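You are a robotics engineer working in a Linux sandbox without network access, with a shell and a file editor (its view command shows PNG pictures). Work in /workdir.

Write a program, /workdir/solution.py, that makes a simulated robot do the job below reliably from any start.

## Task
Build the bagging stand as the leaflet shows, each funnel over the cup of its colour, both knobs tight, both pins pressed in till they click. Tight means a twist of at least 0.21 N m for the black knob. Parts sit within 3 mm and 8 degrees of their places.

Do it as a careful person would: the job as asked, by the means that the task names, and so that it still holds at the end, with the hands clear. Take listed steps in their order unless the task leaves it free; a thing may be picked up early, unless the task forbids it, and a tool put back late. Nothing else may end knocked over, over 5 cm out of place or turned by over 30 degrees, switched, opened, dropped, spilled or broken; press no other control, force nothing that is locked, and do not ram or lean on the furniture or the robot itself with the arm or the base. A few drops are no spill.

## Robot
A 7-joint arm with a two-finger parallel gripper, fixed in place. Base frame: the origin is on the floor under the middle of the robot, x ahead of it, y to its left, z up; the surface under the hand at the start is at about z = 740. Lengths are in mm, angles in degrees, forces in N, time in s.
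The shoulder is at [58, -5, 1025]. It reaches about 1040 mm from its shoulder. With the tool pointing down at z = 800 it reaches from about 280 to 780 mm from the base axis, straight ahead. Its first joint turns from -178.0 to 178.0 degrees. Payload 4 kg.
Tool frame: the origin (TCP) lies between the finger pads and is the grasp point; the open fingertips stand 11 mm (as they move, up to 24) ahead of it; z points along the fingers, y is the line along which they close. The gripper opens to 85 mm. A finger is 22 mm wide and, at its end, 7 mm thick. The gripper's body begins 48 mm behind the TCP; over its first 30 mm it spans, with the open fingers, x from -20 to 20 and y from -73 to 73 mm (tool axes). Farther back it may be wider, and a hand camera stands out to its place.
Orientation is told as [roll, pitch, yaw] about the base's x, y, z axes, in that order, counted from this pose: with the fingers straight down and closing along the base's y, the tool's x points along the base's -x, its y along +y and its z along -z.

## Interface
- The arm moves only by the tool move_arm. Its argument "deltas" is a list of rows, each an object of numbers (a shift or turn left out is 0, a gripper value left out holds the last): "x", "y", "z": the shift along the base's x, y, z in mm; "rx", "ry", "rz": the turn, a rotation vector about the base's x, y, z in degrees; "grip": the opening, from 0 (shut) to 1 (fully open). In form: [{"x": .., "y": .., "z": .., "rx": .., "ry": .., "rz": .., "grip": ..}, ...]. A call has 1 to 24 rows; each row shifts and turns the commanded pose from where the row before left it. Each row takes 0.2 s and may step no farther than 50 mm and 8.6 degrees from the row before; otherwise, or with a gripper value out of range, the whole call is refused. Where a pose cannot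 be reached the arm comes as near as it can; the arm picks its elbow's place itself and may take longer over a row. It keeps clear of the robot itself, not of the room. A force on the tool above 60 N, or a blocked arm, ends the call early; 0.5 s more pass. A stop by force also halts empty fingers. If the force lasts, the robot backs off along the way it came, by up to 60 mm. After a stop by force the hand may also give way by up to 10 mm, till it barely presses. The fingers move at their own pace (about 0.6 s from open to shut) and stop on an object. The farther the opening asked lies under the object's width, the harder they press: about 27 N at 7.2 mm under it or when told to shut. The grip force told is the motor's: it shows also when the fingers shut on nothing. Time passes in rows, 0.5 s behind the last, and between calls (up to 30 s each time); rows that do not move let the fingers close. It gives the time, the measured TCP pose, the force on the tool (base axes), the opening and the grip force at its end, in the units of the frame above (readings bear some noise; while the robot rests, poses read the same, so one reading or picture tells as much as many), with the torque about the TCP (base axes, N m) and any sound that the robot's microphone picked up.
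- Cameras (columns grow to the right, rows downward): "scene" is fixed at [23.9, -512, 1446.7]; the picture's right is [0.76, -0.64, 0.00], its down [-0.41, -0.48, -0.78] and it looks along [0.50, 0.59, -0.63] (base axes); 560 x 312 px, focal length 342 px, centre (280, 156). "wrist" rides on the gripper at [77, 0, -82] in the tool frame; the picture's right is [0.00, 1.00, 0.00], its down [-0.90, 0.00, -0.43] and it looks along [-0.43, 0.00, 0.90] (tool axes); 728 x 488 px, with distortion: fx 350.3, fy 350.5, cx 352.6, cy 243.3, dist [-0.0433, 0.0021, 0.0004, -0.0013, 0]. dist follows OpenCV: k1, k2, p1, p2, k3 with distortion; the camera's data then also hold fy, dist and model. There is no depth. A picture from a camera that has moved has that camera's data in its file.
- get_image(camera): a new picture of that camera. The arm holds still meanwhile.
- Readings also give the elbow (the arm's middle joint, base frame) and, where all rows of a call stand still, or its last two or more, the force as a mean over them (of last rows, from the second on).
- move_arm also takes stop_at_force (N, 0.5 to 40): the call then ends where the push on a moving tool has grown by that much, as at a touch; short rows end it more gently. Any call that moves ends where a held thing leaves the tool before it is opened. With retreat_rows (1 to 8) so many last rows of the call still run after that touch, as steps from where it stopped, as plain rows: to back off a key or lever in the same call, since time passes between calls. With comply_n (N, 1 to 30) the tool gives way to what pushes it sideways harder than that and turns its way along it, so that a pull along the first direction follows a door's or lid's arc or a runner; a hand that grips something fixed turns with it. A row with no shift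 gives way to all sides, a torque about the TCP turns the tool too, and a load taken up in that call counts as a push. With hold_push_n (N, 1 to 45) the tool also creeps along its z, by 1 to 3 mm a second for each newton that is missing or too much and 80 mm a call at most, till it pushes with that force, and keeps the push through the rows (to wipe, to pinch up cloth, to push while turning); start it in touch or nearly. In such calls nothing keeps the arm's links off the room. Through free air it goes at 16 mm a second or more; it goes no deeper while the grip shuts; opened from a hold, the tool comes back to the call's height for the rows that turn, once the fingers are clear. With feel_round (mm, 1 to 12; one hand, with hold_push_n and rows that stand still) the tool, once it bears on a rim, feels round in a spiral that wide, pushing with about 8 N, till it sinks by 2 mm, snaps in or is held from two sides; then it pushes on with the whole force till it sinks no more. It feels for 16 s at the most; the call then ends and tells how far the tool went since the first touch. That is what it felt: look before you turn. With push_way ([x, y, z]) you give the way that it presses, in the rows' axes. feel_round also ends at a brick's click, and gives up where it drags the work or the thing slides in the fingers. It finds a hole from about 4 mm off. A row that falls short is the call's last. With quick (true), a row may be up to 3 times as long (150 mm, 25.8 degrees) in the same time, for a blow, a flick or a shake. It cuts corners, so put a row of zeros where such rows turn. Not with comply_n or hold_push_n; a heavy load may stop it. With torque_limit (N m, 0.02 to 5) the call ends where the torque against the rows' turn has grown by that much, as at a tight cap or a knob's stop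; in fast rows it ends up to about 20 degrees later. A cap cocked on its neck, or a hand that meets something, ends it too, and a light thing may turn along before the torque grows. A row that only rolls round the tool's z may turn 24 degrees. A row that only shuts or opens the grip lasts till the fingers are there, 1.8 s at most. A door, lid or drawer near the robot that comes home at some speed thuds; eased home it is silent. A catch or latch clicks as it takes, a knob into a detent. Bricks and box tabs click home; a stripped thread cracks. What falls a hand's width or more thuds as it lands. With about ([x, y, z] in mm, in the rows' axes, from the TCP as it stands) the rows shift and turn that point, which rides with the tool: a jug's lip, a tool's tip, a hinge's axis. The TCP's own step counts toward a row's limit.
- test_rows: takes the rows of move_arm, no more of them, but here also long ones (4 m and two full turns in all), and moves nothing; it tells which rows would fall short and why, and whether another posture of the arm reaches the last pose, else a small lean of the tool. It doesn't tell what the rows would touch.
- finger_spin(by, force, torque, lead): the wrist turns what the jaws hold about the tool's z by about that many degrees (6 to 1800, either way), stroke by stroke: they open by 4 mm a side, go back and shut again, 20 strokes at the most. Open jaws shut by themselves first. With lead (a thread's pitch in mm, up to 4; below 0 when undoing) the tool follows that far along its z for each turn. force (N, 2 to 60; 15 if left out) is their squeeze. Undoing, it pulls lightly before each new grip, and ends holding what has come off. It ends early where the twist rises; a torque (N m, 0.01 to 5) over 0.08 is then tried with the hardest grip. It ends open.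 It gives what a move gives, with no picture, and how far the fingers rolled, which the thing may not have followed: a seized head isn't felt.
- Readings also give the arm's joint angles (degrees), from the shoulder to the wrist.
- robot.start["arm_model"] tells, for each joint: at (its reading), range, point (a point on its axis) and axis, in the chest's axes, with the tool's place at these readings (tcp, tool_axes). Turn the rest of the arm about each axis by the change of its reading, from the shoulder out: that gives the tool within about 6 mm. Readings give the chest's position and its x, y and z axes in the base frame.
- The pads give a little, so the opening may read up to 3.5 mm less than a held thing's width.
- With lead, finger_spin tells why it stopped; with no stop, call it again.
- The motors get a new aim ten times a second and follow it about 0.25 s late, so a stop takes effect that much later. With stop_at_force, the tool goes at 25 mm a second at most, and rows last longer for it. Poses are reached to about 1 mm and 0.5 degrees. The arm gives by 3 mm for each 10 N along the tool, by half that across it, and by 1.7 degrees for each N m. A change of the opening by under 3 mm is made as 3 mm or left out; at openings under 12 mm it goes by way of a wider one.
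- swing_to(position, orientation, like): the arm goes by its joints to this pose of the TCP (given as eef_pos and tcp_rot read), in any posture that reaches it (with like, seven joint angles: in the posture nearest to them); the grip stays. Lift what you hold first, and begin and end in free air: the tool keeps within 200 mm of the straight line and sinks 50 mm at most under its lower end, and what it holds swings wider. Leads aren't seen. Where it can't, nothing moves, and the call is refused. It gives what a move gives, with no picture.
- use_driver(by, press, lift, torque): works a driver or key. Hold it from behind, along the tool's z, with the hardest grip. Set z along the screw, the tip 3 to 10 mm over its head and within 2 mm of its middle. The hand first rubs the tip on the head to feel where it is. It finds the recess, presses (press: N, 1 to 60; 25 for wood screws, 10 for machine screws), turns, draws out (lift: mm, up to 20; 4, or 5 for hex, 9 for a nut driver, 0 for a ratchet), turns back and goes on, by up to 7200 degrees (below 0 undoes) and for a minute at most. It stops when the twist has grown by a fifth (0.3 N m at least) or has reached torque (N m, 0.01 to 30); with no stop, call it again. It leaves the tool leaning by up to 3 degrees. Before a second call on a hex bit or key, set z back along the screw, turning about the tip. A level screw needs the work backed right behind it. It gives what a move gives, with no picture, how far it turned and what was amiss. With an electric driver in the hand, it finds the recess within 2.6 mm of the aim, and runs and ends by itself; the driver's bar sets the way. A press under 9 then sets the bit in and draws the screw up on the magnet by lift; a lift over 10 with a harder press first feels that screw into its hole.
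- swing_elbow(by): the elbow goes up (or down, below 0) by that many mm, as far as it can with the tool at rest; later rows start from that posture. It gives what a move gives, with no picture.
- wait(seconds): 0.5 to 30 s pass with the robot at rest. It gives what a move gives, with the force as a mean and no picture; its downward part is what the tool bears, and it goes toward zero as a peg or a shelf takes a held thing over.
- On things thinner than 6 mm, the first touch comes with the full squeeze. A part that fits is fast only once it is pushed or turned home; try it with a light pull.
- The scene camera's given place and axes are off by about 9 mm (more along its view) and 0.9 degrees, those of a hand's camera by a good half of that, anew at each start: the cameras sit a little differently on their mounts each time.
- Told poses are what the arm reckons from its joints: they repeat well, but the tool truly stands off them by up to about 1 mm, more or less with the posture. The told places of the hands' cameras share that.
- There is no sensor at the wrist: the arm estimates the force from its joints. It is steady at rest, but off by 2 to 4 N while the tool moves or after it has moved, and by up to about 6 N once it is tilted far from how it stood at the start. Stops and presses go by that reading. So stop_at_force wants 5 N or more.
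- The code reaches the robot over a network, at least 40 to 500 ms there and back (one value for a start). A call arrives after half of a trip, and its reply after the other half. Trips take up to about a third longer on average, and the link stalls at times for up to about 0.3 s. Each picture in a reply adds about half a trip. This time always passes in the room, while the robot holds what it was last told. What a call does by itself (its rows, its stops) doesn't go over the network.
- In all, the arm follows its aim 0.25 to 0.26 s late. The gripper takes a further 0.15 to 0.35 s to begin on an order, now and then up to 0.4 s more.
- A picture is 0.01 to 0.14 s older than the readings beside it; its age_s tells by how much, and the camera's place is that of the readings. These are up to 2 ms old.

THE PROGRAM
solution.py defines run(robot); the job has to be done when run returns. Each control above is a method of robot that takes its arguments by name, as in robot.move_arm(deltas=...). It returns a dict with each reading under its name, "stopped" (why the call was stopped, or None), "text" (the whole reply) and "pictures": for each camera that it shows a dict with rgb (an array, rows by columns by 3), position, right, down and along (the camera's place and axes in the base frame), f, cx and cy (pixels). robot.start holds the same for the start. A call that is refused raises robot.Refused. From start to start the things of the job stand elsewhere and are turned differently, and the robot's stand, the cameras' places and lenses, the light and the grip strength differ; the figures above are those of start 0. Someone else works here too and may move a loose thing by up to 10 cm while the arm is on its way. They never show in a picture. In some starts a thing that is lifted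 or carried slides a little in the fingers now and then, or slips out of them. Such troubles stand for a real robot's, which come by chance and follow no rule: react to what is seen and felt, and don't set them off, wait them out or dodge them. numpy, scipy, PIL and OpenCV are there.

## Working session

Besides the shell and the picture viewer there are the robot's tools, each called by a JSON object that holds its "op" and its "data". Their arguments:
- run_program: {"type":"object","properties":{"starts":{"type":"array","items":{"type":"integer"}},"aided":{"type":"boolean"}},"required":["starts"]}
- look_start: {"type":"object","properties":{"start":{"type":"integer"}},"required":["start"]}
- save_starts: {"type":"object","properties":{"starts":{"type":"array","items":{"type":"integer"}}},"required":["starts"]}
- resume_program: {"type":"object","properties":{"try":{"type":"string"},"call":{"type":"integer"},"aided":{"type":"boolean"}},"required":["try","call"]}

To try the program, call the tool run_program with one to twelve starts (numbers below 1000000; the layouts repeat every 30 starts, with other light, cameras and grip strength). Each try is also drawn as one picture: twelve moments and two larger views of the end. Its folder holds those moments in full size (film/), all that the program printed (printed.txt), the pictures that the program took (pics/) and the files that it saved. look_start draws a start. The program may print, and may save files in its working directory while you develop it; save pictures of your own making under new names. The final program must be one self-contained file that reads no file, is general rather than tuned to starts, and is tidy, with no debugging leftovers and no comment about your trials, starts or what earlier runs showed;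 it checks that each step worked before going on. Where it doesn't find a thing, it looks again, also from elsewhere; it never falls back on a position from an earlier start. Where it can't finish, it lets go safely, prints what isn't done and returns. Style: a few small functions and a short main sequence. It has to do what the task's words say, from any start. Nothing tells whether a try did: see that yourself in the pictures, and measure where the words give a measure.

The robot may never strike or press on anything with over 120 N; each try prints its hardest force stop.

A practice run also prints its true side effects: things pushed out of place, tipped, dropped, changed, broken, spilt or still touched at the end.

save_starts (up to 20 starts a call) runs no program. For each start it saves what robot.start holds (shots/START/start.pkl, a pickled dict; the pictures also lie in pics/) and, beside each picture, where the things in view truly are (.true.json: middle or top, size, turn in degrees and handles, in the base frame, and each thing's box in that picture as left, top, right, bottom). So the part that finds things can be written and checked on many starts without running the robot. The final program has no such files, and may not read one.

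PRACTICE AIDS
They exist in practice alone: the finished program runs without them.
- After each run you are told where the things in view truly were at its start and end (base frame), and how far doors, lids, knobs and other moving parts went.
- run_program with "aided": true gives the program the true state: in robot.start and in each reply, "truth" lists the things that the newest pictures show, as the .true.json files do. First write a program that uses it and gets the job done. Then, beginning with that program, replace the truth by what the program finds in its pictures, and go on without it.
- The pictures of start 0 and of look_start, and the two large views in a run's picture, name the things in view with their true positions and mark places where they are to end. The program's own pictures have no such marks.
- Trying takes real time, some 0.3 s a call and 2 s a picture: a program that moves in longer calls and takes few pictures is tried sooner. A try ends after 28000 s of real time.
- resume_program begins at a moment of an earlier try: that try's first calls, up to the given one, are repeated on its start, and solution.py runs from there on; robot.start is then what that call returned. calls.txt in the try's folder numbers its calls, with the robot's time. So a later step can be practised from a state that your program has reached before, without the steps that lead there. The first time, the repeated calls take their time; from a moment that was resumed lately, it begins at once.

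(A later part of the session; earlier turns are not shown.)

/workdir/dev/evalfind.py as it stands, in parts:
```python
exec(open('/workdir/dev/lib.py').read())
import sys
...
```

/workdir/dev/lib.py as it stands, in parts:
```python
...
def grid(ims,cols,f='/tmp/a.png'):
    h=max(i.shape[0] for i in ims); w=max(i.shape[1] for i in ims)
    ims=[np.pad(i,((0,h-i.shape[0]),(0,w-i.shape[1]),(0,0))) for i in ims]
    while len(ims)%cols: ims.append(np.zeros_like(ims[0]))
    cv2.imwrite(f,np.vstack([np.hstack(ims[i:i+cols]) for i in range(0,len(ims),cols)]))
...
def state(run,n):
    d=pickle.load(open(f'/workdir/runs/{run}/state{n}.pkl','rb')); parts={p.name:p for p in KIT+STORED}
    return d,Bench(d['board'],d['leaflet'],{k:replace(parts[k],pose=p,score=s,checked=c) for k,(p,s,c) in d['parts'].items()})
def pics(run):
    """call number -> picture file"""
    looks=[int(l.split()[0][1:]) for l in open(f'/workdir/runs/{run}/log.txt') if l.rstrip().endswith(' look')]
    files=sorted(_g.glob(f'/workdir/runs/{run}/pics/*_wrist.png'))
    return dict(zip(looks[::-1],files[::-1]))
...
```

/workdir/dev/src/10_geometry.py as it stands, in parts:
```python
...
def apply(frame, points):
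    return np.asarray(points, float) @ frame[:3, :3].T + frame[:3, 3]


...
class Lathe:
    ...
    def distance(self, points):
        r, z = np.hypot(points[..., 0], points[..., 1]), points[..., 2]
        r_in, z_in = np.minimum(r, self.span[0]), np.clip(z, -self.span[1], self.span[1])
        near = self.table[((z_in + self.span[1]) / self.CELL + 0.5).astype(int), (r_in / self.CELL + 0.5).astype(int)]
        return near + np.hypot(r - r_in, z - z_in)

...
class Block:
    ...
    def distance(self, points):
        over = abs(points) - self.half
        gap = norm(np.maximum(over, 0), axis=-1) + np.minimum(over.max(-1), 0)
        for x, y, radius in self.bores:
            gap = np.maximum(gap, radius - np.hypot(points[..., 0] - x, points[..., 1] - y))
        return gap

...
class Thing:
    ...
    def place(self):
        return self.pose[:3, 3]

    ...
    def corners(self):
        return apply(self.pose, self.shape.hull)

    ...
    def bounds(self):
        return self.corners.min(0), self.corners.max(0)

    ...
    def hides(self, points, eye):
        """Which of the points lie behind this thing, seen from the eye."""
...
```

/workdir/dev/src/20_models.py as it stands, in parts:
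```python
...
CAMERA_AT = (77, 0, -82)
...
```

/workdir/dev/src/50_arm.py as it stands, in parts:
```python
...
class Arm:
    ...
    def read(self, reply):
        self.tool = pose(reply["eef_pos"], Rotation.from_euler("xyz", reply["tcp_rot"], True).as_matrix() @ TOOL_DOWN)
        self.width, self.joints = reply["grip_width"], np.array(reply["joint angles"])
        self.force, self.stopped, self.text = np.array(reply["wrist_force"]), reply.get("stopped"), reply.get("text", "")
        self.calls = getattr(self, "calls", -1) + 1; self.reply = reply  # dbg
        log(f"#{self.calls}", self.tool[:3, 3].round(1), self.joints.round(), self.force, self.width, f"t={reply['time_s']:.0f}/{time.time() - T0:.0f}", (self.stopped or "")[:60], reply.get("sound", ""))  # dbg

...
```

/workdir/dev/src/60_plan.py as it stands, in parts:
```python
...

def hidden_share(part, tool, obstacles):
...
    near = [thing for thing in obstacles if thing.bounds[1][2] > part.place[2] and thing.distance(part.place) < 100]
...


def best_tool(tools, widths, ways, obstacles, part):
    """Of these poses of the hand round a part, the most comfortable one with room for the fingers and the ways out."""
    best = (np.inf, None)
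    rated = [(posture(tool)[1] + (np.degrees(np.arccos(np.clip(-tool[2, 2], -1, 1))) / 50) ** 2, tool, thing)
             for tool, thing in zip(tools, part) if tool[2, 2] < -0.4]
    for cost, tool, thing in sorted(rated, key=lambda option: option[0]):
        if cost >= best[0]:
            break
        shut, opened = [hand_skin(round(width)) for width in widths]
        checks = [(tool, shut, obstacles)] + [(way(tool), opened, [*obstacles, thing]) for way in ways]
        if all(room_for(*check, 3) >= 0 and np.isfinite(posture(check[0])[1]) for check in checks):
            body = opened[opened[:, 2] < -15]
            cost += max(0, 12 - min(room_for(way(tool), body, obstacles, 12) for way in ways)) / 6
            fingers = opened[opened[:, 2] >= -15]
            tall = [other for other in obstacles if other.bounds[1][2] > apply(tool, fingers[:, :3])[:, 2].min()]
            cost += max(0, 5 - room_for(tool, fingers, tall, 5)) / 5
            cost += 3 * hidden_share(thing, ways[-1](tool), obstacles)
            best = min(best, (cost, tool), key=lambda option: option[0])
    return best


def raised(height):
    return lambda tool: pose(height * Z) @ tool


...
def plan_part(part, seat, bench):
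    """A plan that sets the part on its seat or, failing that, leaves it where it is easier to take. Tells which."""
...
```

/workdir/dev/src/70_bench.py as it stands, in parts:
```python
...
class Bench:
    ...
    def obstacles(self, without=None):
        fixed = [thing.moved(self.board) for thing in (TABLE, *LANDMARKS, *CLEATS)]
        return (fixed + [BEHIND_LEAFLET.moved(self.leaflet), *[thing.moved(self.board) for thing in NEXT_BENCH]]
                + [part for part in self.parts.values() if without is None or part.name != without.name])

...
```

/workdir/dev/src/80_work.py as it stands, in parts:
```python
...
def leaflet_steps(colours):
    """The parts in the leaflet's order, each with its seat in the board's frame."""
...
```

```bash
cd /workdir && cat dev/src/70_bench.py dev/src/80_work.py dev/src/90_main.py
```

```text
# ---------------------------------------------------------------- the bench as it is known

COLOURS = ("blue", "yellow", "red")
KIT = ([Thing(f"{colour} {name}", shape, None, colour) for name, shape in (("funnel", FUNNEL), ("cup", CUP))
        for colour in COLOURS] + [Thing("keeper", KEEPER, None, "yellow")]
       + [Thing(f"{which} {name}", shape, None, colour) for which in ("left", "right")
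          for name, shape, colour in (("tube", TUBE, "green"), ("knob", KNOB, "black"), ("washer", WASHER, "white"))])
STORED = [standing("bridge", BRIDGE, 0, -100, 21), standing("pad", PAD, 260, -110, 17),
          standing("far pin", PIN, 288, 130, 11), standing("near pin", PIN, 332, 130, 11)]
FOUND = 0.35


@dataclass
class Bench:
    board: np.ndarray
    leaflet: np.ndarray = None
    parts: dict = field(default_factory=dict)
    last_seen: dict = field(default_factory=dict)

    def lose(self, part):
        self.parts.pop(part.name, None)
        self.last_seen[part.name] = part.place * (1, 1, 0) + (TABLE_Z + 20) * Z

    def obstacles(self, without=None):
        fixed = [thing.moved(self.board) for thing in (TABLE, *LANDMARKS, *CLEATS)]
        return (fixed + [BEHIND_LEAFLET.moved(self.leaflet), *[thing.moved(self.board) for thing in NEXT_BENCH]]
                + [part for part in self.parts.values() if without is None or part.name != without.name])

    def known(self, without=None):
        return [thing for thing in self.obstacles(without) if thing.name != "neighbour"]


UNKNOWN = [box("table", (-2000, -2000, 0), (2000, 2000, TABLE_Z + 150))]


def view_from(arm, frame, eye, target, top=Y, obstacles=UNKNOWN):
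    """A picture from an eye to a target, all given in a frame."""
    travel(arm, arm.looking(apply(frame, eye), apply(frame, target), frame[:3, :3] @ top), obstacles, 85)
    return arm.look()


def overview(arm):
    """Looks down from high up, at one bearing after another, till the board shows."""
    arm.go(within_reach(pose([*arm.tool[:2, 3], TABLE_Z + 380], arm.tool[:3, :3])))
    views, ahead = [], np.degrees(np.arctan2(arm.tool[1, 3], arm.tool[0, 3]))
    for bearing in (np.clip(ahead, -15, 60), 45, 0, -45, 90):
        views.append(view_from(arm, pose(TABLE_Z * Z, turn(bearing * Z)), (500, 0, 560), (500, 0, 0), X))
        board, match = find_board(views)
        log("board", match)  # dbg
        if match > 0.5:
            return board, views
    raise Trouble("the work board was not found")


def survey(arm, board, shift=0):
    """Pictures all over the board and the table round it."""
    near = [((x + shift, -70, 385), (x + shift, -130, 0)) for x in (-340, -170, 0, 170, 340)]
    far = [((x - shift, 90, 390), (x - shift, 110, 0)) for x in (350, 230, 70, -120, -240, -360)]
    return [view_from(arm, board, *stand) for stand in near + far]


def place_board(arm, bench, views):
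    """Calibrates the camera on the board and finds the leaflet."""
    slanted = [view_from(arm, bench.board, (110 * side, 10, 330), (20 * side, 20, 20), side * X + 0.2 * Y)
               for side in (-1, 1)]
    bench.board, arm.correction = calibrate(views + slanted, bench.board)
    bench.leaflet, score = find_leaflet(views[-6:], bench.board)
    log("calibrated", bench.board[:3, 3], turn_of(bench.board[:3, :3]), arm.correction, "leaflet", score)  # dbg


def space_for(bench, views, low=(-550, -230), high=(450, 460)):
    return Space(views, bench.board, (*low, 0), (*high, 100), [BEHIND_LEAFLET.moved(bench.leaflet), BASE.moved(bench.board)])


def explore(arm):
    """Finds the board, the leaflet and the parts. Gives the bench and the leaflet's order of colours."""
    board, views = overview(arm)
    bench = Bench(board)
    views += survey(arm, board)
    place_board(arm, bench, views)
    bench.parts = {part.name: part.moved(bench.board) for part in STORED}
    space = space_for(bench, views[-11:])
    for part in KIT:
        found = find_part(space, part, bench.known())
        if found and found.score > FOUND:
            bench.parts[part.name] = found
        log(part.name, *([found.score, apply(inv(bench.board), found.place), angle_between(found.pose[:3, 2], Z)] if found else []))  # dbg
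    return bench, read_colour_order(views, bench.leaflet)


def views_round(arm, bench, spot, height, spread):
    """Three pictures of a spot from different sides, as far as the arm gets there."""
    bearing, views = np.degrees(np.arctan2(spot[1], spot[0])), []
    for x, y in ((-0.3, 1), (0.4, 0), (-0.3, -1)):
        for rise in (0, 60, 120):
            try:
                views.append(view_from(arm, pose(spot, turn(bearing * Z)), (x * spread, y * spread, height + rise),
                                       (0, 0, 0), X, bench.obstacles()))
                break
            except Trouble:
                continue
    return views


def search_near(arm, bench, part, spot, reach):
    """Looks for a part within that reach of a spot."""
    views = views_round(arm, bench, spot, 200 + reach, 60 + 0.3 * reach)
    middle = apply(inv(bench.board), spot)[:2]
    return find_part(space_for(bench, views, middle - reach - 45, middle + reach + 45), part, bench.known(part))


def search(arm, bench, part):
    """Finds a part whose place is not known: round where it was last seen first, then all over."""
    spot = bench.last_seen.get(part.name)
    bench.parts.pop(part.name, None)
    for shift in (None, 0, 45) if spot is not None else (45, 0):
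        if shift is None:
            found = search_near(arm, bench, part, spot, 130)
        else:
            found = find_part(space_for(bench, survey(arm, bench.board, shift)), part, bench.known())
        log("search", part.name, shift, *([found.score, apply(inv(bench.board), found.place)] if found else []))  # dbg
        if found and found.score > FOUND:
            bench.parts[part.name] = found
            return found
    raise Trouble(f"the {part.name} was not found")


# ---------------------------------------------------------------- taking a part

def tilt_of(part):
    tilt = angle_between(part.pose[:3, 2], Z)
    return min(tilt, 180 - tilt) if KINDS[part.shape].reversible else tilt


def righted(part):
    """The part turned about its middle till it stands upright."""
    axis = part.pose[:3, 2] * np.sign(part.pose[2, 2])
    return replace(part, pose=pose(part.place, turn_onto(axis, Z) @ part.pose[:3, :3]))


def settled(part, bench):
    """A part that is about upright, set exactly so on what bears it."""
    level = righted(part)
    lift = 6 - gap_under(level.moved(pose(6 * Z)), bench.known(part))
    flat = tilt_of(part) < (7 if part.shape in (WASHER, KEEPER, TUBE) else 3.5) and abs(lift) < 3.5
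    return level.moved(pose(lift * Z)) if flat and part.shape not in (PIN, BRIDGE, PAD) else part


def refit_along(thing, axes, views, others, spread, reaches):
    """Refits a thing with the given freedom along and about these axes."""
    frame = pose(thing.place, axes)
    found, score = fit(views, [thing.moved(inv(frame))], frame, spread, reaches, others)
    return replace(thing.moved(found @ inv(frame)), score=score)


def locate(arm, bench, template):
    """The part's pose; one that is not known, or not plainly upright, is looked at first."""
    part = bench.parts.get(template.name) or search(arm, bench, template)
    if part.colour and (tilt_of(part) > 8 or part.score < 0.55) and not part.checked:
        found = search_near(arm, bench, part, part.place, 15)
        log("inspected", *([found.score, apply(inv(bench.board), found.place), tilt_of(found)] if found else []))  # dbg
        part = found if found and found.score > FOUND else search(arm, bench, part)
    bench.parts[part.name] = replace(settled(part, bench), checked=True)
    return bench.parts[part.name]


def confirm(arm, bench, part):
    """Checks from just above the part that it is still there. Gives its pose as seen from here."""
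    view = arm.look()
    slack = 0.3 if tilt_of(part) < 0.1 and part.shape is not PIN else 2
    seen = refit_along(part, np.eye(3), [view], bench.known(part), (3, 3, 0.15, slack, slack, 3), (7, 5, 3, 2, 2))
    log("confirm", part.name, seen.score, seen.place - part.place, difference(seen.pose, part.pose)[1], true_error(arm, seen))  # dbg
    if seen.score < FOUND:
        bench.lose(part)
        raise Trouble(f"the {part.name} is not where it was")
    return seen


def carried_along(tool, before, after):
    """A tool pose that follows a part's change of pose, but for any spin of a round part."""
    change = after.pose[:3, :3] @ before.pose[:3, :3].T
    if isinstance(before.shape, Lathe):
        change = turn_onto(before.pose[:3, 2], after.pose[:3, 2])
    return pose(after.place, change) @ pose(-before.place) @ tool


def check_hold(arm, bench):
    """Raises if the part that should be between the pads is not."""
    if not -4.5 < arm.width - KINDS[arm.held.shape].width < 2.5:
        part = arm.held.moved(arm.tool)
        bench.lose(part)
        raise Trouble(f"the {part.name} is not in the fingers")


def pick(arm, bench, part, plan):
    travel(arm, within_reach(drawn_back(45)(plan.pick)), bench.obstacles(), plan.opening)
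    seen = confirm(arm, bench, part)
    bench.parts[part.name], grasp = seen, carried_along(plan.pick, part, seen)
    arm.trim(drawn_back(40)(grasp))
    if not arm.follow([drawn_back(d)(grasp) for d in (*range(35, 4, -5), 3, 1.5, 0)], stop_at_force=10) and difference(arm.tool, grasp)[0] > 3:
        arm.go(drawn_back(45)(arm.tool))
        bench.lose(seen)
        raise Trouble(f"the fingers met something over the {part.name}")
    arm.grip(0)
    arm.held = bench.parts.pop(part.name).moved(inv(arm.tool))
    arm.held = arm.held.moved(pose(-arm.held.place * Y))
    check_hold(arm, bench)
    arm.follow([raised(height)(arm.aim) for height in (2, 6, 14, 25)])
    check_hold(arm, bench)


# ---------------------------------------------------------------- setting it in

STROKE, PITCH, TORQUE = 288, 1.25, 0.33


def see_held(arm, bench, view):
    """Measures how the part sits in the fingers; it may have slid or swivelled between the pads."""
    def from_guess(slide, swivel):
        guess = arm.held.moved(pose(arm.held.place + slide, turn(swivel * Y)) @ pose(-arm.held.place))
        return refit_along(guess.moved(view.tool), view.tool[:3, :3], [view], bench.known(), (2, 1, 0.7, 0.1, 3, 0.3),
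                           (8, 6, 4, 3, 2, 2))

    seen = from_guess(0, 0)
    if seen.score < 0.5:
        tries = [from_guess(np.array([x, 0, z]), swivel) for x in (-4, 0, 4) for z in (0, 6) for swivel in (-15, 0, 15)]
        seen = max([seen, *tries], key=lambda thing: thing.score)
    log("held", seen.score, seen.moved(inv(view.tool)).place - arm.held.place, turn_of(seen.moved(inv(view.tool)).pose[:3, :3] @ arm.held.pose[:3, :3].T), true_error(arm, seen))  # dbg
    if seen.score > 0.42:
        arm.held = seen.moved(inv(view.tool))


def see_board(arm, bench, views):
    """The board's pose as these pictures have it."""
    others = [*bench.parts.values(), *([arm.held.moved(arm.tool)] if arm.held else [])]
    board, score = fit(views, LANDMARKS, bench.board, (3, 3, 0.3, 0.002, 0.002, 0.3), (7, 5, 3, 2, 2), others)
    log("board", score, (inv(bench.board) @ board)[:3, 3], turn_of((inv(bench.board) @ board)[:3, :3]))  # dbg
    return board


def tool_for(arm, goal):
    """The nearest tool pose that has the held part at the goal."""
    part = arm.held.moved(arm.tool)
    if isinstance(part.shape, Lathe):
        there = pose(goal[:3, 3], righted(part).pose[:3, :3])
    else:
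        there = min((goal @ way for way in symmetries(part.shape)), key=lambda end: difference(end, part.pose)[1])
    return there @ inv(arm.held.pose)


def line_up(arm, bench, seat, height):
    """Holds the part that high over its seat, by what one picture shows of both. Gives the tool's pose at the seat."""
    for _ in range(3):
        check_hold(arm, bench)
        view = arm.look()
        see_held(arm, bench, view)
        home = tool_for(arm, see_board(arm, bench, [view]) @ seat)
        shift, angle = difference(raised(height)(home), arm.tool)
        arm.trim(raised(height)(home))
        if shift < 2.5 and angle < 2.5:
            break
    return home


def lower(arm, home, heights, force=8):
    """Goes straight down through the heights over a pose till something resists. Gives the height reached."""
    arm.follow([raised(height)(home) for height in heights if height < height_over(arm, home)], stop_at_force=force)
    return height_over(arm, home)


def height_over(arm, home):
    return arm.tool[2, 3] - home[2, 3]


def feel_in(arm, home, push):
    """Pushes on and, if the part does not sink, feels round for the opening. Gives the seat pose under the hand then."""
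    start = height_over(arm, home)
    for feeling in ({}, {"feel_round": 3}):
        if height_over(arm, home) > start - 4.5:
            arm.follow([arm.aim] * 5, hold_push_n=push, push_way=[0, 0, -1], **feeling)
            arm.aim = arm.tool
            log("felt", feeling, height_over(arm, home), arm.reply.get("the tool went since the first touch"))  # dbg
    return pose((arm.tool[:3, 3] - home[:3, 3]) * (1, 1, 0)) @ home


def slide_on(arm, home, entry):
    """Lowers a loose-fitting part onto its seat. Tells whether it got there."""
    heights = sorted({*range(entry - 4, entry + 4), *range(3, entry, 4), *range(-3, 3)}, reverse=True)
    for _ in range(3):
        height = lower(arm, home, heights)
        log("lowered to", height)  # dbg
        if height < 2.5:
            return True
        home = feel_in(arm, home, 10)
        if height_over(arm, home) > height - 2:
            break
    return False


def rolled(axis, tool, angles):
    """The tool's poses when turned clockwise by these angles about an upright axis through a point."""
    return [pose(axis, turn(-angle * Z)) @ pose(-axis) @ tool for angle in angles]


def tighten(arm, axis, level):
    """Runs the started knob down stroke by stroke and then tightens it. Tells whether it took the torque."""
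    bearing, opening = np.degrees(np.arctan2(axis[1], axis[0])), KINDS[KNOB].width + 12
    start = pose([*axis[:2], level], turn((bearing + 180 + STROKE / 2) * Z) @ TOOL_DOWN)
    for _ in range(14):
        arm.grip(opening)
        arm.roll_to(start)
        arm.grip(0)
        if abs(arm.width - KINDS[KNOB].width) > 4:
            return False
        free = arm.follow(rolled(axis, start, range(24, STROKE + 1, 24)), torque_limit=0.24)
        log("stroke", free, arm.reply["ft_torque"])  # dbg
        if not free:
            arm.grip(opening)
            arm.roll_to(rolled(axis, start, [STROKE / 4])[0])
            arm.command("finger_spin", by=40, torque=TORQUE, lead=PITCH)
            log(arm.text.replace("\n", "|"))  # dbg
            if arm.stopped:
                return True
    return False


def screw_on(arm, home, entry):
    """Starts the knob on the rod's thread under a light push, and tightens it."""
    if lower(arm, home, range(entry + 8, -1, -1), 6) > entry + 3:
        home = feel_in(arm, home, 8)
    log("knob touches at", height_over(arm, home))  # dbg
    if height_over(arm, home) > entry + 3:
        return False
    axis = (home @ arm.held.pose)[:3, 3]
    arm.follow(rolled(axis, arm.aim, range(8, 97, 8)), hold_push_n=6, push_way=[0, 0, -1])
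    arm.aim = arm.tool
    return tighten(arm, axis, axis[2] + fingertip(KINDS[KNOB].width) - 1)


def press_in(arm, home, entry):
    return False


def let_go(arm, bench, rise):
    """Opens a little and leaves straight up."""
    part = arm.held.moved(arm.tool)
    arm.grip(KINDS[part.shape].width + RELEASE)
    bench.parts[part.name], arm.held = part, None
    arm.follow([within_reach(raised(height)(arm.aim)) for height in (4, 12, *np.linspace(24, rise, 1 + int(rise / 30)))])


def set_down(arm, bench, plan):
    """Leaves the part on a free spot, to take it anew."""
    travel(arm, raised(15)(plan.place), bench.obstacles())
    check_hold(arm, bench)
    see_held(arm, bench, arm.look())
    home = plan.goal @ inv(arm.held.pose) if tilt_of(replace(arm.held, pose=plan.goal)) > 1 else tool_for(arm, plan.goal)
    arm.go(raised(8)(home))
    height = lower(arm, home, np.arange(6, -4, -1), 6)
    log("set down at", height)  # dbg
    let_go(arm, bench, 45)


def is_seated(arm, bench, name, seat):
    """Looks whether the part sits where it should: from where the hand is and, in doubt, from other sides."""
    def shows_in(views):
        part = replace(bench.parts[name], pose=see_board(arm, bench, views) @ seat)
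        seen = refit_along(part, np.eye(3), views, bench.known(part), (1, 1, 0.5, 0.4, 0.4, 0.4), (4, 3, 2, 2))
        log("seated?", name, seen.score, seen.place - part.place, tilt_of(seen), true_error(arm, part))  # dbg
        return seen.score > 0.42 and norm(seen.place - part.place) < 2.8 and tilt_of(seen) < 6

    bench.parts[name] = replace(bench.parts[name], pose=bench.board @ seat)
    return shows_in([arm.look()]) or shows_in(views_round(arm, bench, bench.parts[name].place, 200, 90))


def set_in(arm, bench, plan, seat):
    """Takes the held part to its seat and makes it fast."""
    name, shape = arm.held.name, arm.held.shape
    entry, fasten = KINDS[shape].entry, {KNOB: screw_on, PIN: press_in}.get(shape, slide_on)
    travel(arm, raised(entry + 10)(plan.place), bench.obstacles())
    for _ in range(3):
        home = line_up(arm, bench, seat, entry + 10)
        if fasten(arm, home, entry):
            let_go(arm, bench, max(entry + 10, 45))
            return is_seated(arm, bench, name, seat)
        arm.go(raised(entry + 10 - height_over(arm, home))(arm.tool))
    raise Trouble(f"the {name} did not go in")


def install(arm, bench, template, seat):
    """One step of the leaflet. A part that is awkward to take is first stood up elsewhere; mishaps are tried again."""
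    for _ in range(6):
        try:
            part = locate(arm, bench, template)
            plan, direct = plan_part(part, bench.board @ seat, bench)
            log("plan", part.name, direct, plan.cost, plan.opening, "leans", angle_between(plan.pick[:3, 2], -Z), angle_between(plan.place[:3, 2], -Z))  # dbg
            pick(arm, bench, part, plan)
            if not direct:
                set_down(arm, bench, plan)
            elif set_in(arm, bench, plan, seat):
                return
            else:
                bench.lose(bench.parts[part.name])
        except Trouble as trouble:
            print(f"{trouble}; trying again")
            log("TROUBLE", trouble)  # dbg
            free_hand(arm, bench)
    raise Trouble(f"the {template.name} could not be fitted")


def free_hand(arm, bench):
    """Puts down whatever the hand still holds, and draws back."""
    if arm.held and abs(arm.width - KINDS[arm.held.shape].width) < 4.5:
        raise Trouble("still holding")
    if arm.held:
        bench.lose(arm.held.moved(arm.tool))
        arm.grip(arm.width + 12)
        arm.held = None
    arm.go(within_reach(raised(40)(arm.tool)))


# ---------------------------------------------------------------- the job

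def leaflet_steps(colours):
    """The parts in the leaflet's order, each with its seat in the board's frame."""
    sides, bridge_top = list(zip(("left", "right"), ROD_X)), BASE_TOP + 78
    bottoms = ([(f"{colour} cup", x, ROW_Y, BASE_TOP - 12) for colour, x in zip(colours, SEAT_X)]
               + [(f"{side} tube", x, ROW_Y, BASE_TOP) for side, x in sides]
               + [("bridge", 0, ROW_Y, BASE_TOP + 70)]
               + [(f"{side} washer", x, ROW_Y, bridge_top) for side, x in sides]
               + [(f"{side} knob", x, ROW_Y, bridge_top + 8) for side, x in sides]
               + [(f"{colour} funnel", x, ROW_Y, bridge_top - 20) for colour, x in zip(colours, SEAT_X)]
               + [(f"{which} pin", PIN_X, y, BASE_TOP - 13) for which, y in zip(("far", "near"), PIN_Y)]
               + [("pad", PIN_X + 60, np.mean(PIN_Y), BASE_TOP), ("keeper", PIN_X, np.mean(PIN_Y), BASE_TOP + 11)])
    parts = {part.name: part for part in KIT + STORED}
    return [(parts[name], pose((x, y, z + parts[name].shape.half[2]), turn(90 * (name == "keeper") * Z)))
            for name, x, y, z in bottoms]


# dbg-begin
def true_error(arm, part):
    words = [w for w in part.name.split() if w not in ("left", "right", "far", "near")]
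    same = [t for t in getattr(arm, "truth", None) or [] if all(w in t["name"] for w in words)]
    if not same: return ""
    t = min(same, key=lambda t: norm(t["centre"] - part.place))
    return f"| truth {(t['centre'] - part.place).round(1)} tilt {t['tilt']}"


def save_state(arm, bench, colours, done):
    pickle.dump(dict(board=bench.board, leaflet=bench.leaflet, mount=arm.mount, correction=arm.correction, colours=colours, done=done,
                     parts={k: (p.pose, p.score, p.checked) for k, p in bench.parts.items()}), open(f"state{done}.pkl", "wb"))
    log(f"=== state{done} at call {arm.calls} time", arm.reply["time_s"], "real", round(time.time() - T0))


def load_state(robot, path):
    d = pickle.load(open(path, "rb"))
    if "wrist" not in robot.start.get("pictures", {}): robot.start["pictures"] = robot.get_image(camera="wrist")["pictures"]
    arm = Arm(robot); arm.mount, arm.correction = d["mount"], d["correction"]
    parts = {p.name: p for p in KIT + STORED}
    return arm, Bench(d["board"], d["leaflet"], {k: replace(parts[k], pose=p, score=s, checked=c) for k, (p, s, c) in d["parts"].items()}), d["colours"], d["done"]


T0 = time.time()
OPTIONS = eval(open("/workdir/options.txt").read())


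def run(robot):
    try:
        if OPTIONS.get("resume"):
            arm, bench, colours, done = load_state(robot, "/workdir/runs/" + OPTIONS["resume"]); arm.calls = OPTIONS.get("call", 0)
        else:
            arm = Arm(robot); (bench, colours), done = explore(arm), 0
        i = done - 1
        for i, (part, seat) in list(enumerate(leaflet_steps(colours)))[done:OPTIONS.get("stop")]:
            save_state(arm, bench, colours, i)
            if i not in OPTIONS.get("skip", ()): install(arm, bench, part, seat)
        save_state(arm, bench, colours, i + 1)
        if OPTIONS.get("then"): exec(open(OPTIONS["then"]).read(), {**globals(), **locals()})
    except Exception: print(traceback.format_exc()[-600:])
    pickle.dump(SHOTS, open("shots.pkl", "wb"))
    open("log.txt", "w").write("\n".join(LOG) + "\n")
# dbg-end
```

```bash
cd /workdir && cat dev/x2.py; echo ------; cat dev/lib.py; echo ------; cat dev/build.py; echo -----; cat dev/lay.py
```

```text
part,seat=leaflet_steps(colours)[13]
part=locate(arm,bench,part); plan,direct=plan_part(part,bench.board@seat,bench); log(direct,plan.cost,inv(bench.board)@plan.place); pick(arm,bench,part,plan)
travel(arm, raised(23)(plan.place), bench.obstacles())
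home=line_up(arm,bench,seat,23)
h=lower(arm,home,range(19,-8,-1),7); log('touch',h)
if h>10: home=feel_in(arm,home,8)
def show():
    v=arm.look(); see_held(arm,bench,v); log([t['centre'] for t in arm.truth if 'pin' in t['name']])
show()
for push in (10,18,26,35,45):
    arm.follow([arm.aim]*6,hold_push_n=push,push_way=[0,0,-1]); arm.aim=arm.tool
    log('push',push,height_over(arm,home),arm.text.replace('\n','|')[90:],list(arm.reply)); show()
    if 'click' in arm.text: break
let_go(arm,bench,45); arm.look(); log([t['centre'] for t in arm.truth if 'pin' in t['name']])
------
import glob as _g
for _f in sorted(_g.glob('/workdir/dev/src/*.py')): exec(compile(open(_f).read(),_f,'exec'))
np.set_printoptions(precision=2,suppress=True,linewidth=200)
DATA=['009_start%d'%s for s in (61,62,63,64,66,68,70,74,76,77,78,84)]
def load(run):
    d=pickle.load(open(f'/workdir/runs/{run}/data.pkl','rb')); V=[]
    for s in d['shots']:
        if s['cam']!='wrist': continue
        p=dict(s['pic']); p['rgb']=cv2.imdecode(p['rgb'],1)
        v=View(p,s['T'],s['width'],d['mount'],np.zeros(9)); v.tag=s['tag']; v.truth=s['truth']; v.width=s['width']; V.append(v)
    return d,V
def overlay(v,things,others=(),sc=2,around=None,size=110,col=(255,0,255)):
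    im=cv2.resize(v.rgb[...,::-1],None,fx=sc,fy=sc,interpolation=cv2.INTER_CUBIC)
    if things:
      for u in (v.project(visible_edges(v,things,others)[:,:3])+.5)*sc-.5:
        cv2.circle(im,tuple(np.round(u*16).astype(int)),14,col,-1,cv2.LINE_AA,4)
    if around is not None:
        c=(v.project(np.array(around))*sc); return cv2.getRectSubPix(im,(int(size*sc),int(size*sc)),tuple(map(float,c)))
    return im
def grid(ims,cols,f='/tmp/a.png'):
    h=max(i.shape[0] for i in ims); w=max(i.shape[1] for i in ims)
    ims=[np.pad(i,((0,h-i.shape[0]),(0,w-i.shape[1]),(0,0))) for i in ims]
    while len(ims)%cols: ims.append(np.zeros_like(ims[0]))
    cv2.imwrite(f,np.vstack([np.hstack(ims[i:i+cols]) for i in range(0,len(ims),cols)]))
def truth_of(V):
    out=[]
    for v in V:
        for t in v.truth or []:
            if not any(t['name']==o['name'] and norm(np.subtract(t['centre'],o['centre']))<4 for o in out): out.append(t)
    return out
def ortho(v,B,z,x0,x1,y0,y1,sc):
    Xg,Yg=np.meshgrid(np.arange(x0,x1,1/sc),np.arange(y1,y0,-1/sc))
    return cv2.remap(v.rgb,v.project(apply(B,np.stack([Xg,Yg,Xg*0+z],-1))).astype(np.float32),None,cv2.INTER_CUBIC)[...,::-1].copy()
def calibrated(run,tags=('survey','cal','over')):
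    d,V=load(run)
    B,C=calibrate([v for v in V if v.tag in tags],pose((6,-5,0))@pickle.load(open('/tmp/cal0.pkl','rb'))[DATA.index(run)][0])
    for v in V: v.correct(C)
    return d,V,B,C
def quick(i):
    d,V=load(DATA[i]); B,C=pickle.load(open('/workdir/dev/cal.pkl','rb'))[i]
    for v in V: v.correct(C)
    return d,V,B,C
import json
def state(run,n):
    d=pickle.load(open(f'/workdir/runs/{run}/state{n}.pkl','rb')); parts={p.name:p for p in KIT+STORED}
    return d,Bench(d['board'],d['leaflet'],{k:replace(parts[k],pose=p,score=s,checked=c) for k,(p,s,c) in d['parts'].items()})
def pics(run):
    """call number -> picture file"""
    looks=[int(l.split()[0][1:]) for l in open(f'/workdir/runs/{run}/log.txt') if l.rstrip().endswith(' look')]
    files=sorted(_g.glob(f'/workdir/runs/{run}/pics/*_wrist.png'))
    return dict(zip(looks[::-1],files[::-1]))
def view_of(run,call,d,width=85):
    f=pics(run)[call]; p=json.load(open(f[:-4]+'.json')); p['rgb']=cv2.imread(f)[...,::-1].copy()
    return View(p,*pickle.load(open(f'/workdir/runs/{run}/shots.pkl','rb'))[call],d['mount'],d['correction'])
------
import sys,glob,re
src=''.join(open(f).read() for f in sorted(glob.glob('/workdir/dev/src/*.py')))
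if 'final' in sys.argv:
    src=re.sub(r'# dbg-begin.*?# dbg-end\n','',src,flags=re.S)
    src=''.join(l for l in src.splitlines(True) if not l.rstrip().endswith('# dbg'))
for a in sys.argv[1:]:
    if a.endswith('.py'): src+='\n\n'+open(a).read()
open('/workdir/solution.py','w').write(src.rstrip('\n')+'\n')
-----
import json,pickle,numpy as np
for s in range(32):
    d=pickle.load(open(f'shots/{s}/start.pkl','rb'))
    t=json.load(open(f'shots/{s}/pics/000_scene.true.json'))['things']
    t2=json.load(open(f'shots/{s}/pics/000_wrist.true.json'))['things']
    for x in t2:
        if not any(x['centre']==y['centre'] for y in t): t.append(x)
    b=[x for x in t if x['name']=='funnel bridge'][0]
    a=np.radians(b['yaw']); R=np.array([[np.cos(a),-np.sin(a)],[np.sin(a),np.cos(a)]])
    o=np.array(b['centre'][:2])+R@[0,100]
    print('==',s,'o',o.round(),b['yaw'],'robot in board',(R.T@(-o)).round(),'eef',(R.T@(np.array(d['eef_pos'][:2])-o)).round(), len(t))
    out=[]
    for x in t:
        if x['name'] in('funnel bridge','bag pad','bagging stand work board'): continue
        p=R.T@(np.array(x['centre'][:2])-o)
        n=x['name'].replace(' catch','').replace(' stand','').replace('spacer ','').replace('thick ','').replace('brass ','').replace('black ','').replace(' bar','').replace('bag ','').replace('blue ','B').replace('yellow ','Y').replace('red ','R')
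        out.append(f"{n}({p[0]:.0f},{p[1]:.0f},{x['centre'][2]-740:.0f}{',T'+str(x['tilt']) if x['tilt']>1 else ''})")
    print('  ',' '.join(out))
```

```bash
cd /workdir && python - <<'E'
import re
p='dev/src/60_plan.py'; s=open(p).read()
old=s[s.index('def hidden_share'):s.index('def best_tool')]
new='''def hidden_share(part, tool, obstacles):
    """How much of a part the obstacles hide from the hand camera, or nearly so."""
    points, eyes = part.corners[::1 + len(part.corners) // 16], apply(tool, CAMERA_AT + np.outer((-14, 0, 14), Y))
    near = [thing for thing in obstacles if thing.bounds[1][2] > part.place[2] and thing.distance(part.place) < 100]
    return np.mean([np.any([np.zeros(len(points), bool)] + [thing.hides(points, eye) for thing in near], 0) for eye in eyes])


'''
open(p,'w').write(s.replace(old,new))
E
cat > /tmp/t.py <<'E'
exec(open('/workdir/dev/lib.py').read())
import time
d,bench=state('018_start0',13)
steps=leaflet_steps(d['colours'])
for k in (13,14):
    part,seat=steps[k]; part=bench.parts[part.name]
    t=time.time(); plan,direct=plan_part(part,bench.board@seat,bench)
    P=inv(bench.board)@plan.place
    print(part.name,direct,plan.cost,time.time()-t,'cam at',apply(P,CAMERA_AT),'z',P[:3,2],'hidden',hidden_share(replace(part,pose=bench.board@seat),raised(23)(plan.place),bench.obstacles(part)))
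    bench.parts[part.name]=replace(part,pose=bench.board@seat)
E
python /tmp/t.py
```

```text
far pin True 0.7266180180014821 0.7574799060821533 cam at [-74.3   80.38 164.35] z [-0.05  0.2  -0.98] hidden 0.0
near pin True 0.012123902692856545 0.032160043716430664 cam at [-114.45   49.45  150.45] z [-0. -0. -1.] hidden 0.0
```

```bash
cd /workdir && python dev/build.py && cat options.txt
```

```text
dict(stop=13,skip=(8,9),resume='015_start0/state8.pkl',call=147,then='/workdir/dev/x2.py')
```

{"op": "resume_program", "data": {"try": "015_start0", "call": 147, "aided": true}}

```text
start 0: the program ran to its end; ended at 366 s after 67 calls; force stops 0; side effects: none; picture: runs/019_start0/film.png
truly, at the start (base frame, mm): funnel bridge middle [360.0, 130.0, 765.0], turned -90.0 degrees; blue catch cup middle [490.0, 335.0, 777.0], turned -90.0 degrees; blue stand funnel middle [563.0, 393.0, 780.0], turned -172.0 degrees; yellow catch cup middle [664.0, 466.0, 766.0], turned 96.0 degrees; yellow stand funnel middle [342.0, 490.0, 779.0], turned -107.0 degrees; red catch cup middle [333.0, 374.0, 775.0], turned -36.0 degrees; red stand funnel middle [524.0, 514.0, 770.0], turned 106.0 degrees; spacer tube middle [629.0, -36.0, 775.0], turned -55.0 degrees; thick washer middle [530.0, -60.0, 753.0], turned -90.0 degrees; spacer tube middle [633.0, 92.0, 775.0], turned -81.0 degrees; thick washer middle [681.0, -155.0, 744.0], turned 74.0 degrees; bag pad middle [350.0, -130.0, 762.0], turned -90.0 degrees; brass keeper bar middle [424.0, -165.0, 755.0], turned -27.0 degrees; black knob middle [772.0, -169.0, 749.0], turned 175.0 degrees; black knob middle [289.0, -170.0, 750.0], turned -117.0 degrees; bag pin middle [590.0, -158.0, 777.0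], turned -90.0 degrees
truly, at the end (base frame, mm): funnel bridge middle [558.0, 131.0, 839.0], turned -90.0 degrees; blue catch cup middle [557.0, 203.0, 779.0], turned -62.0 degrees; blue stand funnel middle [558.0, 203.0, 853.0], turned 168.0 degrees; yellow catch cup middle [557.0, 131.0, 779.0], turned 79.0 degrees; yellow stand funnel middle [558.0, 130.0, 853.0], turned -122.0 degrees; red catch cup middle [557.0, 58.0, 779.0], turned -35.0 degrees; red stand funnel middle [558.0, 58.0, 853.0], turned 99.0 degrees; spacer tube middle [558.0, 6.0, 800.0], turned -53.0 degrees; thick washer middle [557.0, 6.0, 847.0], turned -15.0 degrees; thick washer middle [557.0, 254.0, 847.0], turned -161.0 degrees; bag pad middle [350.0, -130.0, 762.0], turned -90.0 degrees; brass keeper bar middle [424.0, -165.0, 755.0], turned -27.0 degrees; black knob middle [772.0, -169.0, 749.0], turned 175.0 degrees; black knob middle [289.0, -170.0, 750.0], turned -117.0 degrees; bagging stand work board middle [460.0, 130.0, 755.0], turned -90.0 degrees; stand base middle [515.0, 130.0, 806.0], turned -90.0 degrees
```

```bash
cd /workdir && sed -n '/state13/,$p' runs/019_start0/log.txt | cut -c1-700; ls runs/019_start0/pics | tail -12
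```

```text
=== state13 at call 187 time 332.70 real 187
True 0.73 [[ -0.25   0.97  -0.05 -59.22]
 [  0.94   0.26   0.2   24.1 ]
 [  0.21  -0.    -0.98  68.13]
 [  0.     0.     0.     1.  ]]
#188 [ 578.2 -155.3  852.4] [-13.  35.   6.  97.  -7.  35.   8.] [-2.2 -0.4  0.7] 22.00 t=337/192  
#189 look
confirm far pin 0.77 [-1.03  0.5  -0.07] 1.11 | truth [ 1.  -0.6 -1.1] tilt 0
#190 [ 579.4 -156.2  847.1] [-13.  36.   6.  96.  -7.  37.   8.] [-0.3 -2.3 -0.1] 22.00 t=338/193  
#191 [ 579.5 -154.6  848. ] [-13.  36.   6.  96.  -7.  38.   8.] [-1.8 -2.7 -0.4] 22.00 t=338/194  
#192 [ 586.8 -156.3  808.1] [-13.  41.   6.  96.  -8.  33.   8.] [-1.4  0.   0.7] 22.00 t=341/196  
#193 [ 586.7 -156.2  808.4] [-13.  41.   6.  96.  -8.  33.   8.] [-1.5 -0.4 -0.5] 5.50 t=342/202  
#194 [ 586.5 -155.8  834. ] [-13.  39.   6.  95.  -7.  36.   8.] [-1.4  0.2 -0.9] 5.50 t=343/212  
#195 [483.3 190.3 832.2] [ 24.  31.  -2. 113.   8.  25. -17.] [-0.6 -1.5 -1.3] 5.50 t=348/221  
#196 look
held 0.63 [-0.02 -0.12  0.33] [-0.05  2.   -0.09] | truth [ 0.6 -0.2 -0.7] tilt 1
board 0.60 [-0.08 -0.78 -1.56] [ 0.   -0.   -0.09]
#197 [483.  190.1 831.7] [ 22.  31.  -4. 111.   7.  28. -16.] [-2.2 -1.5 -1.2] 5.50 t=348/230  
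#198 [485.6 189.1 830.7] [ 23.  32.  -3. 110.   7.  28. -16.] [-0.9  0.3 -0.8] 5.50 t=349/237  
#199 [484.6 189.2 820.6] [ 23.  33.  -3. 111.   7.  27. -16.] [ 0.  -1.4  0.6] 5.50 t=352/264 stopped in row 11: the force on the tool changed by as much  
touch 12.33
#200 [484.5 189.6 814.6] [ 23.  34.  -3. 111.   7.  26. -16.] [-3.4 -1.7  6.5] 5.50 t=354/279  
felt {} 6.33 None
#201 look
held 0.60 [-0.35  0.32 -0.02] [ 0.   -1.19  0.  ] | truth [ 1.8  0.1 -0.9] tilt 1
[[488.0, 190.0, 783.0]]
#202 [485.  189.5 810.8] [ 23.  34.  -3. 111.   7.  25. -16.] [-2.9 -0.6  7. ] 5.50 t=356/298  
push 10 2.53 .9, -0.6, 7.0]|mean force: [-2.78, -1.42, 7.21]|ft_torque: [-0.15, 0.04, -0.04]|grip_width: 5.5|finger_force: 25.4|joint angles: [23.1, 33.9, -2.6, 111.4, 7.2, 25.1, -16.3]|elbow: [278.1, 87.1, 1374.1]|joints allow a turn about the tool's z of: [230.0, -250.0]|chest position: [-0.0, 0.1, 1024.9]|chest axes: [[1.0, 0.0, 0.0002], [0.0, 1.0, 0.0001], [-0.0002, -0.0001, 1.0]]|heard: snap ['stopped', 'text', 'time_s', 'eef_pos', 'tcp_rot', 'wrist_force', 'mean force', 'ft_torque', 'grip_width', 'finger_force', 'joint angles', 'elbow', "joints allow a turn about the tool's z of", 'chest position', 'chest axes', 'heard', 'truth', 'pictures']
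#203 look
held 0.20 [-5.26  0.49 -0.14] [ 0.   16.23 -0.  ] 
[]
#204 [486.4 189.9 809.2] [ 23.  34.  -2. 112.   7.  24. -16.] [-3.4 -1.  16.9] 5.50 t=357/318  
push 18 0.93 3.4, -1.0, 16.9]|mean force: [-4.07, -1.89, 15.6]|ft_torque: [-0.1, -0.11, -0.02]|grip_width: 5.5|finger_force: 25.4|joint angles: [23.2, 34.1, -2.4, 111.7, 7.3, 24.1, -16.4]|elbow: [278.9, 88.1, 1373.0]|joints allow a turn about the tool's z of: [230.0, -250.0]|chest position: [-0.2, 0.1, 1024.9]|chest axes: [[1.0, 0.0, 0.0003], [0.0, 1.0, 0.0001], [-0.0003, -0.0001, 1.0]] ['stopped', 'text', 'time_s', 'eef_pos', 'tcp_rot', 'wrist_force', 'mean force', 'ft_torque', 'grip_width', 'finger_force', 'joint angles', 'elbow', "joints allow a turn about the tool's z of", 'chest position', 'chest axes', 'truth', 'pictures']
#205 look
held 0.00 [-0. -0.  0.] [ 0. -0. -0.] 
[]
#206 [487.5 190.3 804.1] [ 23.  35.  -2. 112.   7.  23. -16.] [-5.7 -1.3 23.3] 5.50 t=359/339  
push 26 -4.17 5.7, -1.3, 23.3]|mean force: [-4.72, -1.68, 22.17]|ft_torque: [-0.16, -0.16, -0.07]|grip_width: 5.5|finger_force: 25.5|joint angles: [23.3, 34.8, -2.2, 111.9, 7.4, 23.2, -16.5]|elbow: [282.1, 89.9, 1371.0]|joints allow a turn about the tool's z of: [230.0, -250.0]|chest position: [-0.3, -0.0, 1024.9]|chest axes: [[1.0, 0.0, 0.0005], [0.0, 1.0, 0.0002], [-0.0005, -0.0002, 1.0]] ['stopped', 'text', 'time_s', 'eef_pos', 'tcp_rot', 'wrist_force', 'mean force', 'ft_torque', 'grip_width', 'finger_force', 'joint angles', 'elbow', "joints allow a turn about the tool's z of", 'chest position', 'chest axes', 'truth', 'pictures']
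#207 look
held 0.00 [-0.  0.  0.] [ 0. -0. -0.] 
[]
#208 [488.  190.5 790.7] [ 24.  37.  -2. 112.   8.  21. -17.] [-7.8 -3.3 35.8] 5.50 t=361/360  
push 35 -17.57 7.8, -3.3, 35.8]|mean force: [-5.16, -2.08, 26.02]|ft_torque: [-0.3, 0.08, 0.04]|grip_width: 5.5|finger_force: 25.0|joint angles: [23.7, 36.6, -1.7, 112.1, 7.6, 21.3, -16.8]|elbow: [291.2, 95.9, 1363.1]|joints allow a turn about the tool's z of: [230.0, -250.0]|chest position: [-0.6, -0.2, 1024.7]|chest axes: [[1.0, 0.0, 0.0007], [0.0, 1.0, 0.0003], [-0.0007, -0.0003, 1.0]] ['stopped', 'text', 'time_s', 'eef_pos', 'tcp_rot', 'wrist_force', 'mean force', 'ft_torque', 'grip_width', 'finger_force', 'joint angles', 'elbow', "joints allow a turn about the tool's z of", 'chest position', 'chest axes', 'truth', 'pictures']
#209 look
held 0.00 [-0. -0.  0.] [-0. -0.  0.] 
[]
#210 [488.1 190.5 790.7] [ 24.  37.  -2. 112.   8.  21. -17.] [-9.6 -4.3 43.6] 5.50 t=363/383  
push 45 -17.57 9.6, -4.3, 43.6]|mean force: [-9.83, -4.3, 43.75]|ft_torque: [-0.34, 0.22, 0.04]|grip_width: 5.5|finger_force: 25.6|joint angles: [23.7, 36.6, -1.7, 112.0, 7.5, 21.4, -16.8]|elbow: [291.9, 96.1, 1362.9]|joints allow a turn about the tool's z of: [230.0, -250.0]|chest position: [-0.8, -0.2, 1024.7]|chest axes: [[1.0, 0.0, 0.0009], [0.0, 1.0, 0.0004], [-0.0009, -0.0004, 1.0]] ['stopped', 'text', 'time_s', 'eef_pos', 'tcp_rot', 'wrist_force', 'mean force', 'ft_torque', 'grip_width', 'finger_force', 'joint angles', 'elbow', "joints allow a turn about the tool's z of", 'chest position', 'chest axes', 'truth', 'pictures']
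#211 look
held 0.00 [ 0.  0. -0.] [-0. -0.  0.] 
[]
#212 [489.3 191.3 790.6] [ 24.  37.  -2. 112.   8.  22. -17.] [-0.1  0.2  2.7] 14.80 t=365/400  
#213 [485.1 188.6 812.2] [ 23.  34.  -3. 111.   7.  26. -16.] [-2.7 -0.6 -0.2] 14.80 t=366/410  
#214 look
[]
238_wrist.json
238_wrist.png
240_wrist.json
240_wrist.png
242_wrist.json
242_wrist.png
244_wrist.json
244_wrist.png
246_wrist.json
246_wrist.png
249_wrist.json
249_wrist.png
```

```bash
cd /workdir && cat > /tmp/t.py <<'E'
exec(open('/workdir/dev/lib.py').read())
P=pics('019_start0')
grid([cv2.resize(cv2.imread(P[c])[100:420,160:560],None,fx=1.2,fy=1.2) for c in (196,201,203,205,207,214)],3)
E
python /tmp/t.py
```

```text
(no output)
```

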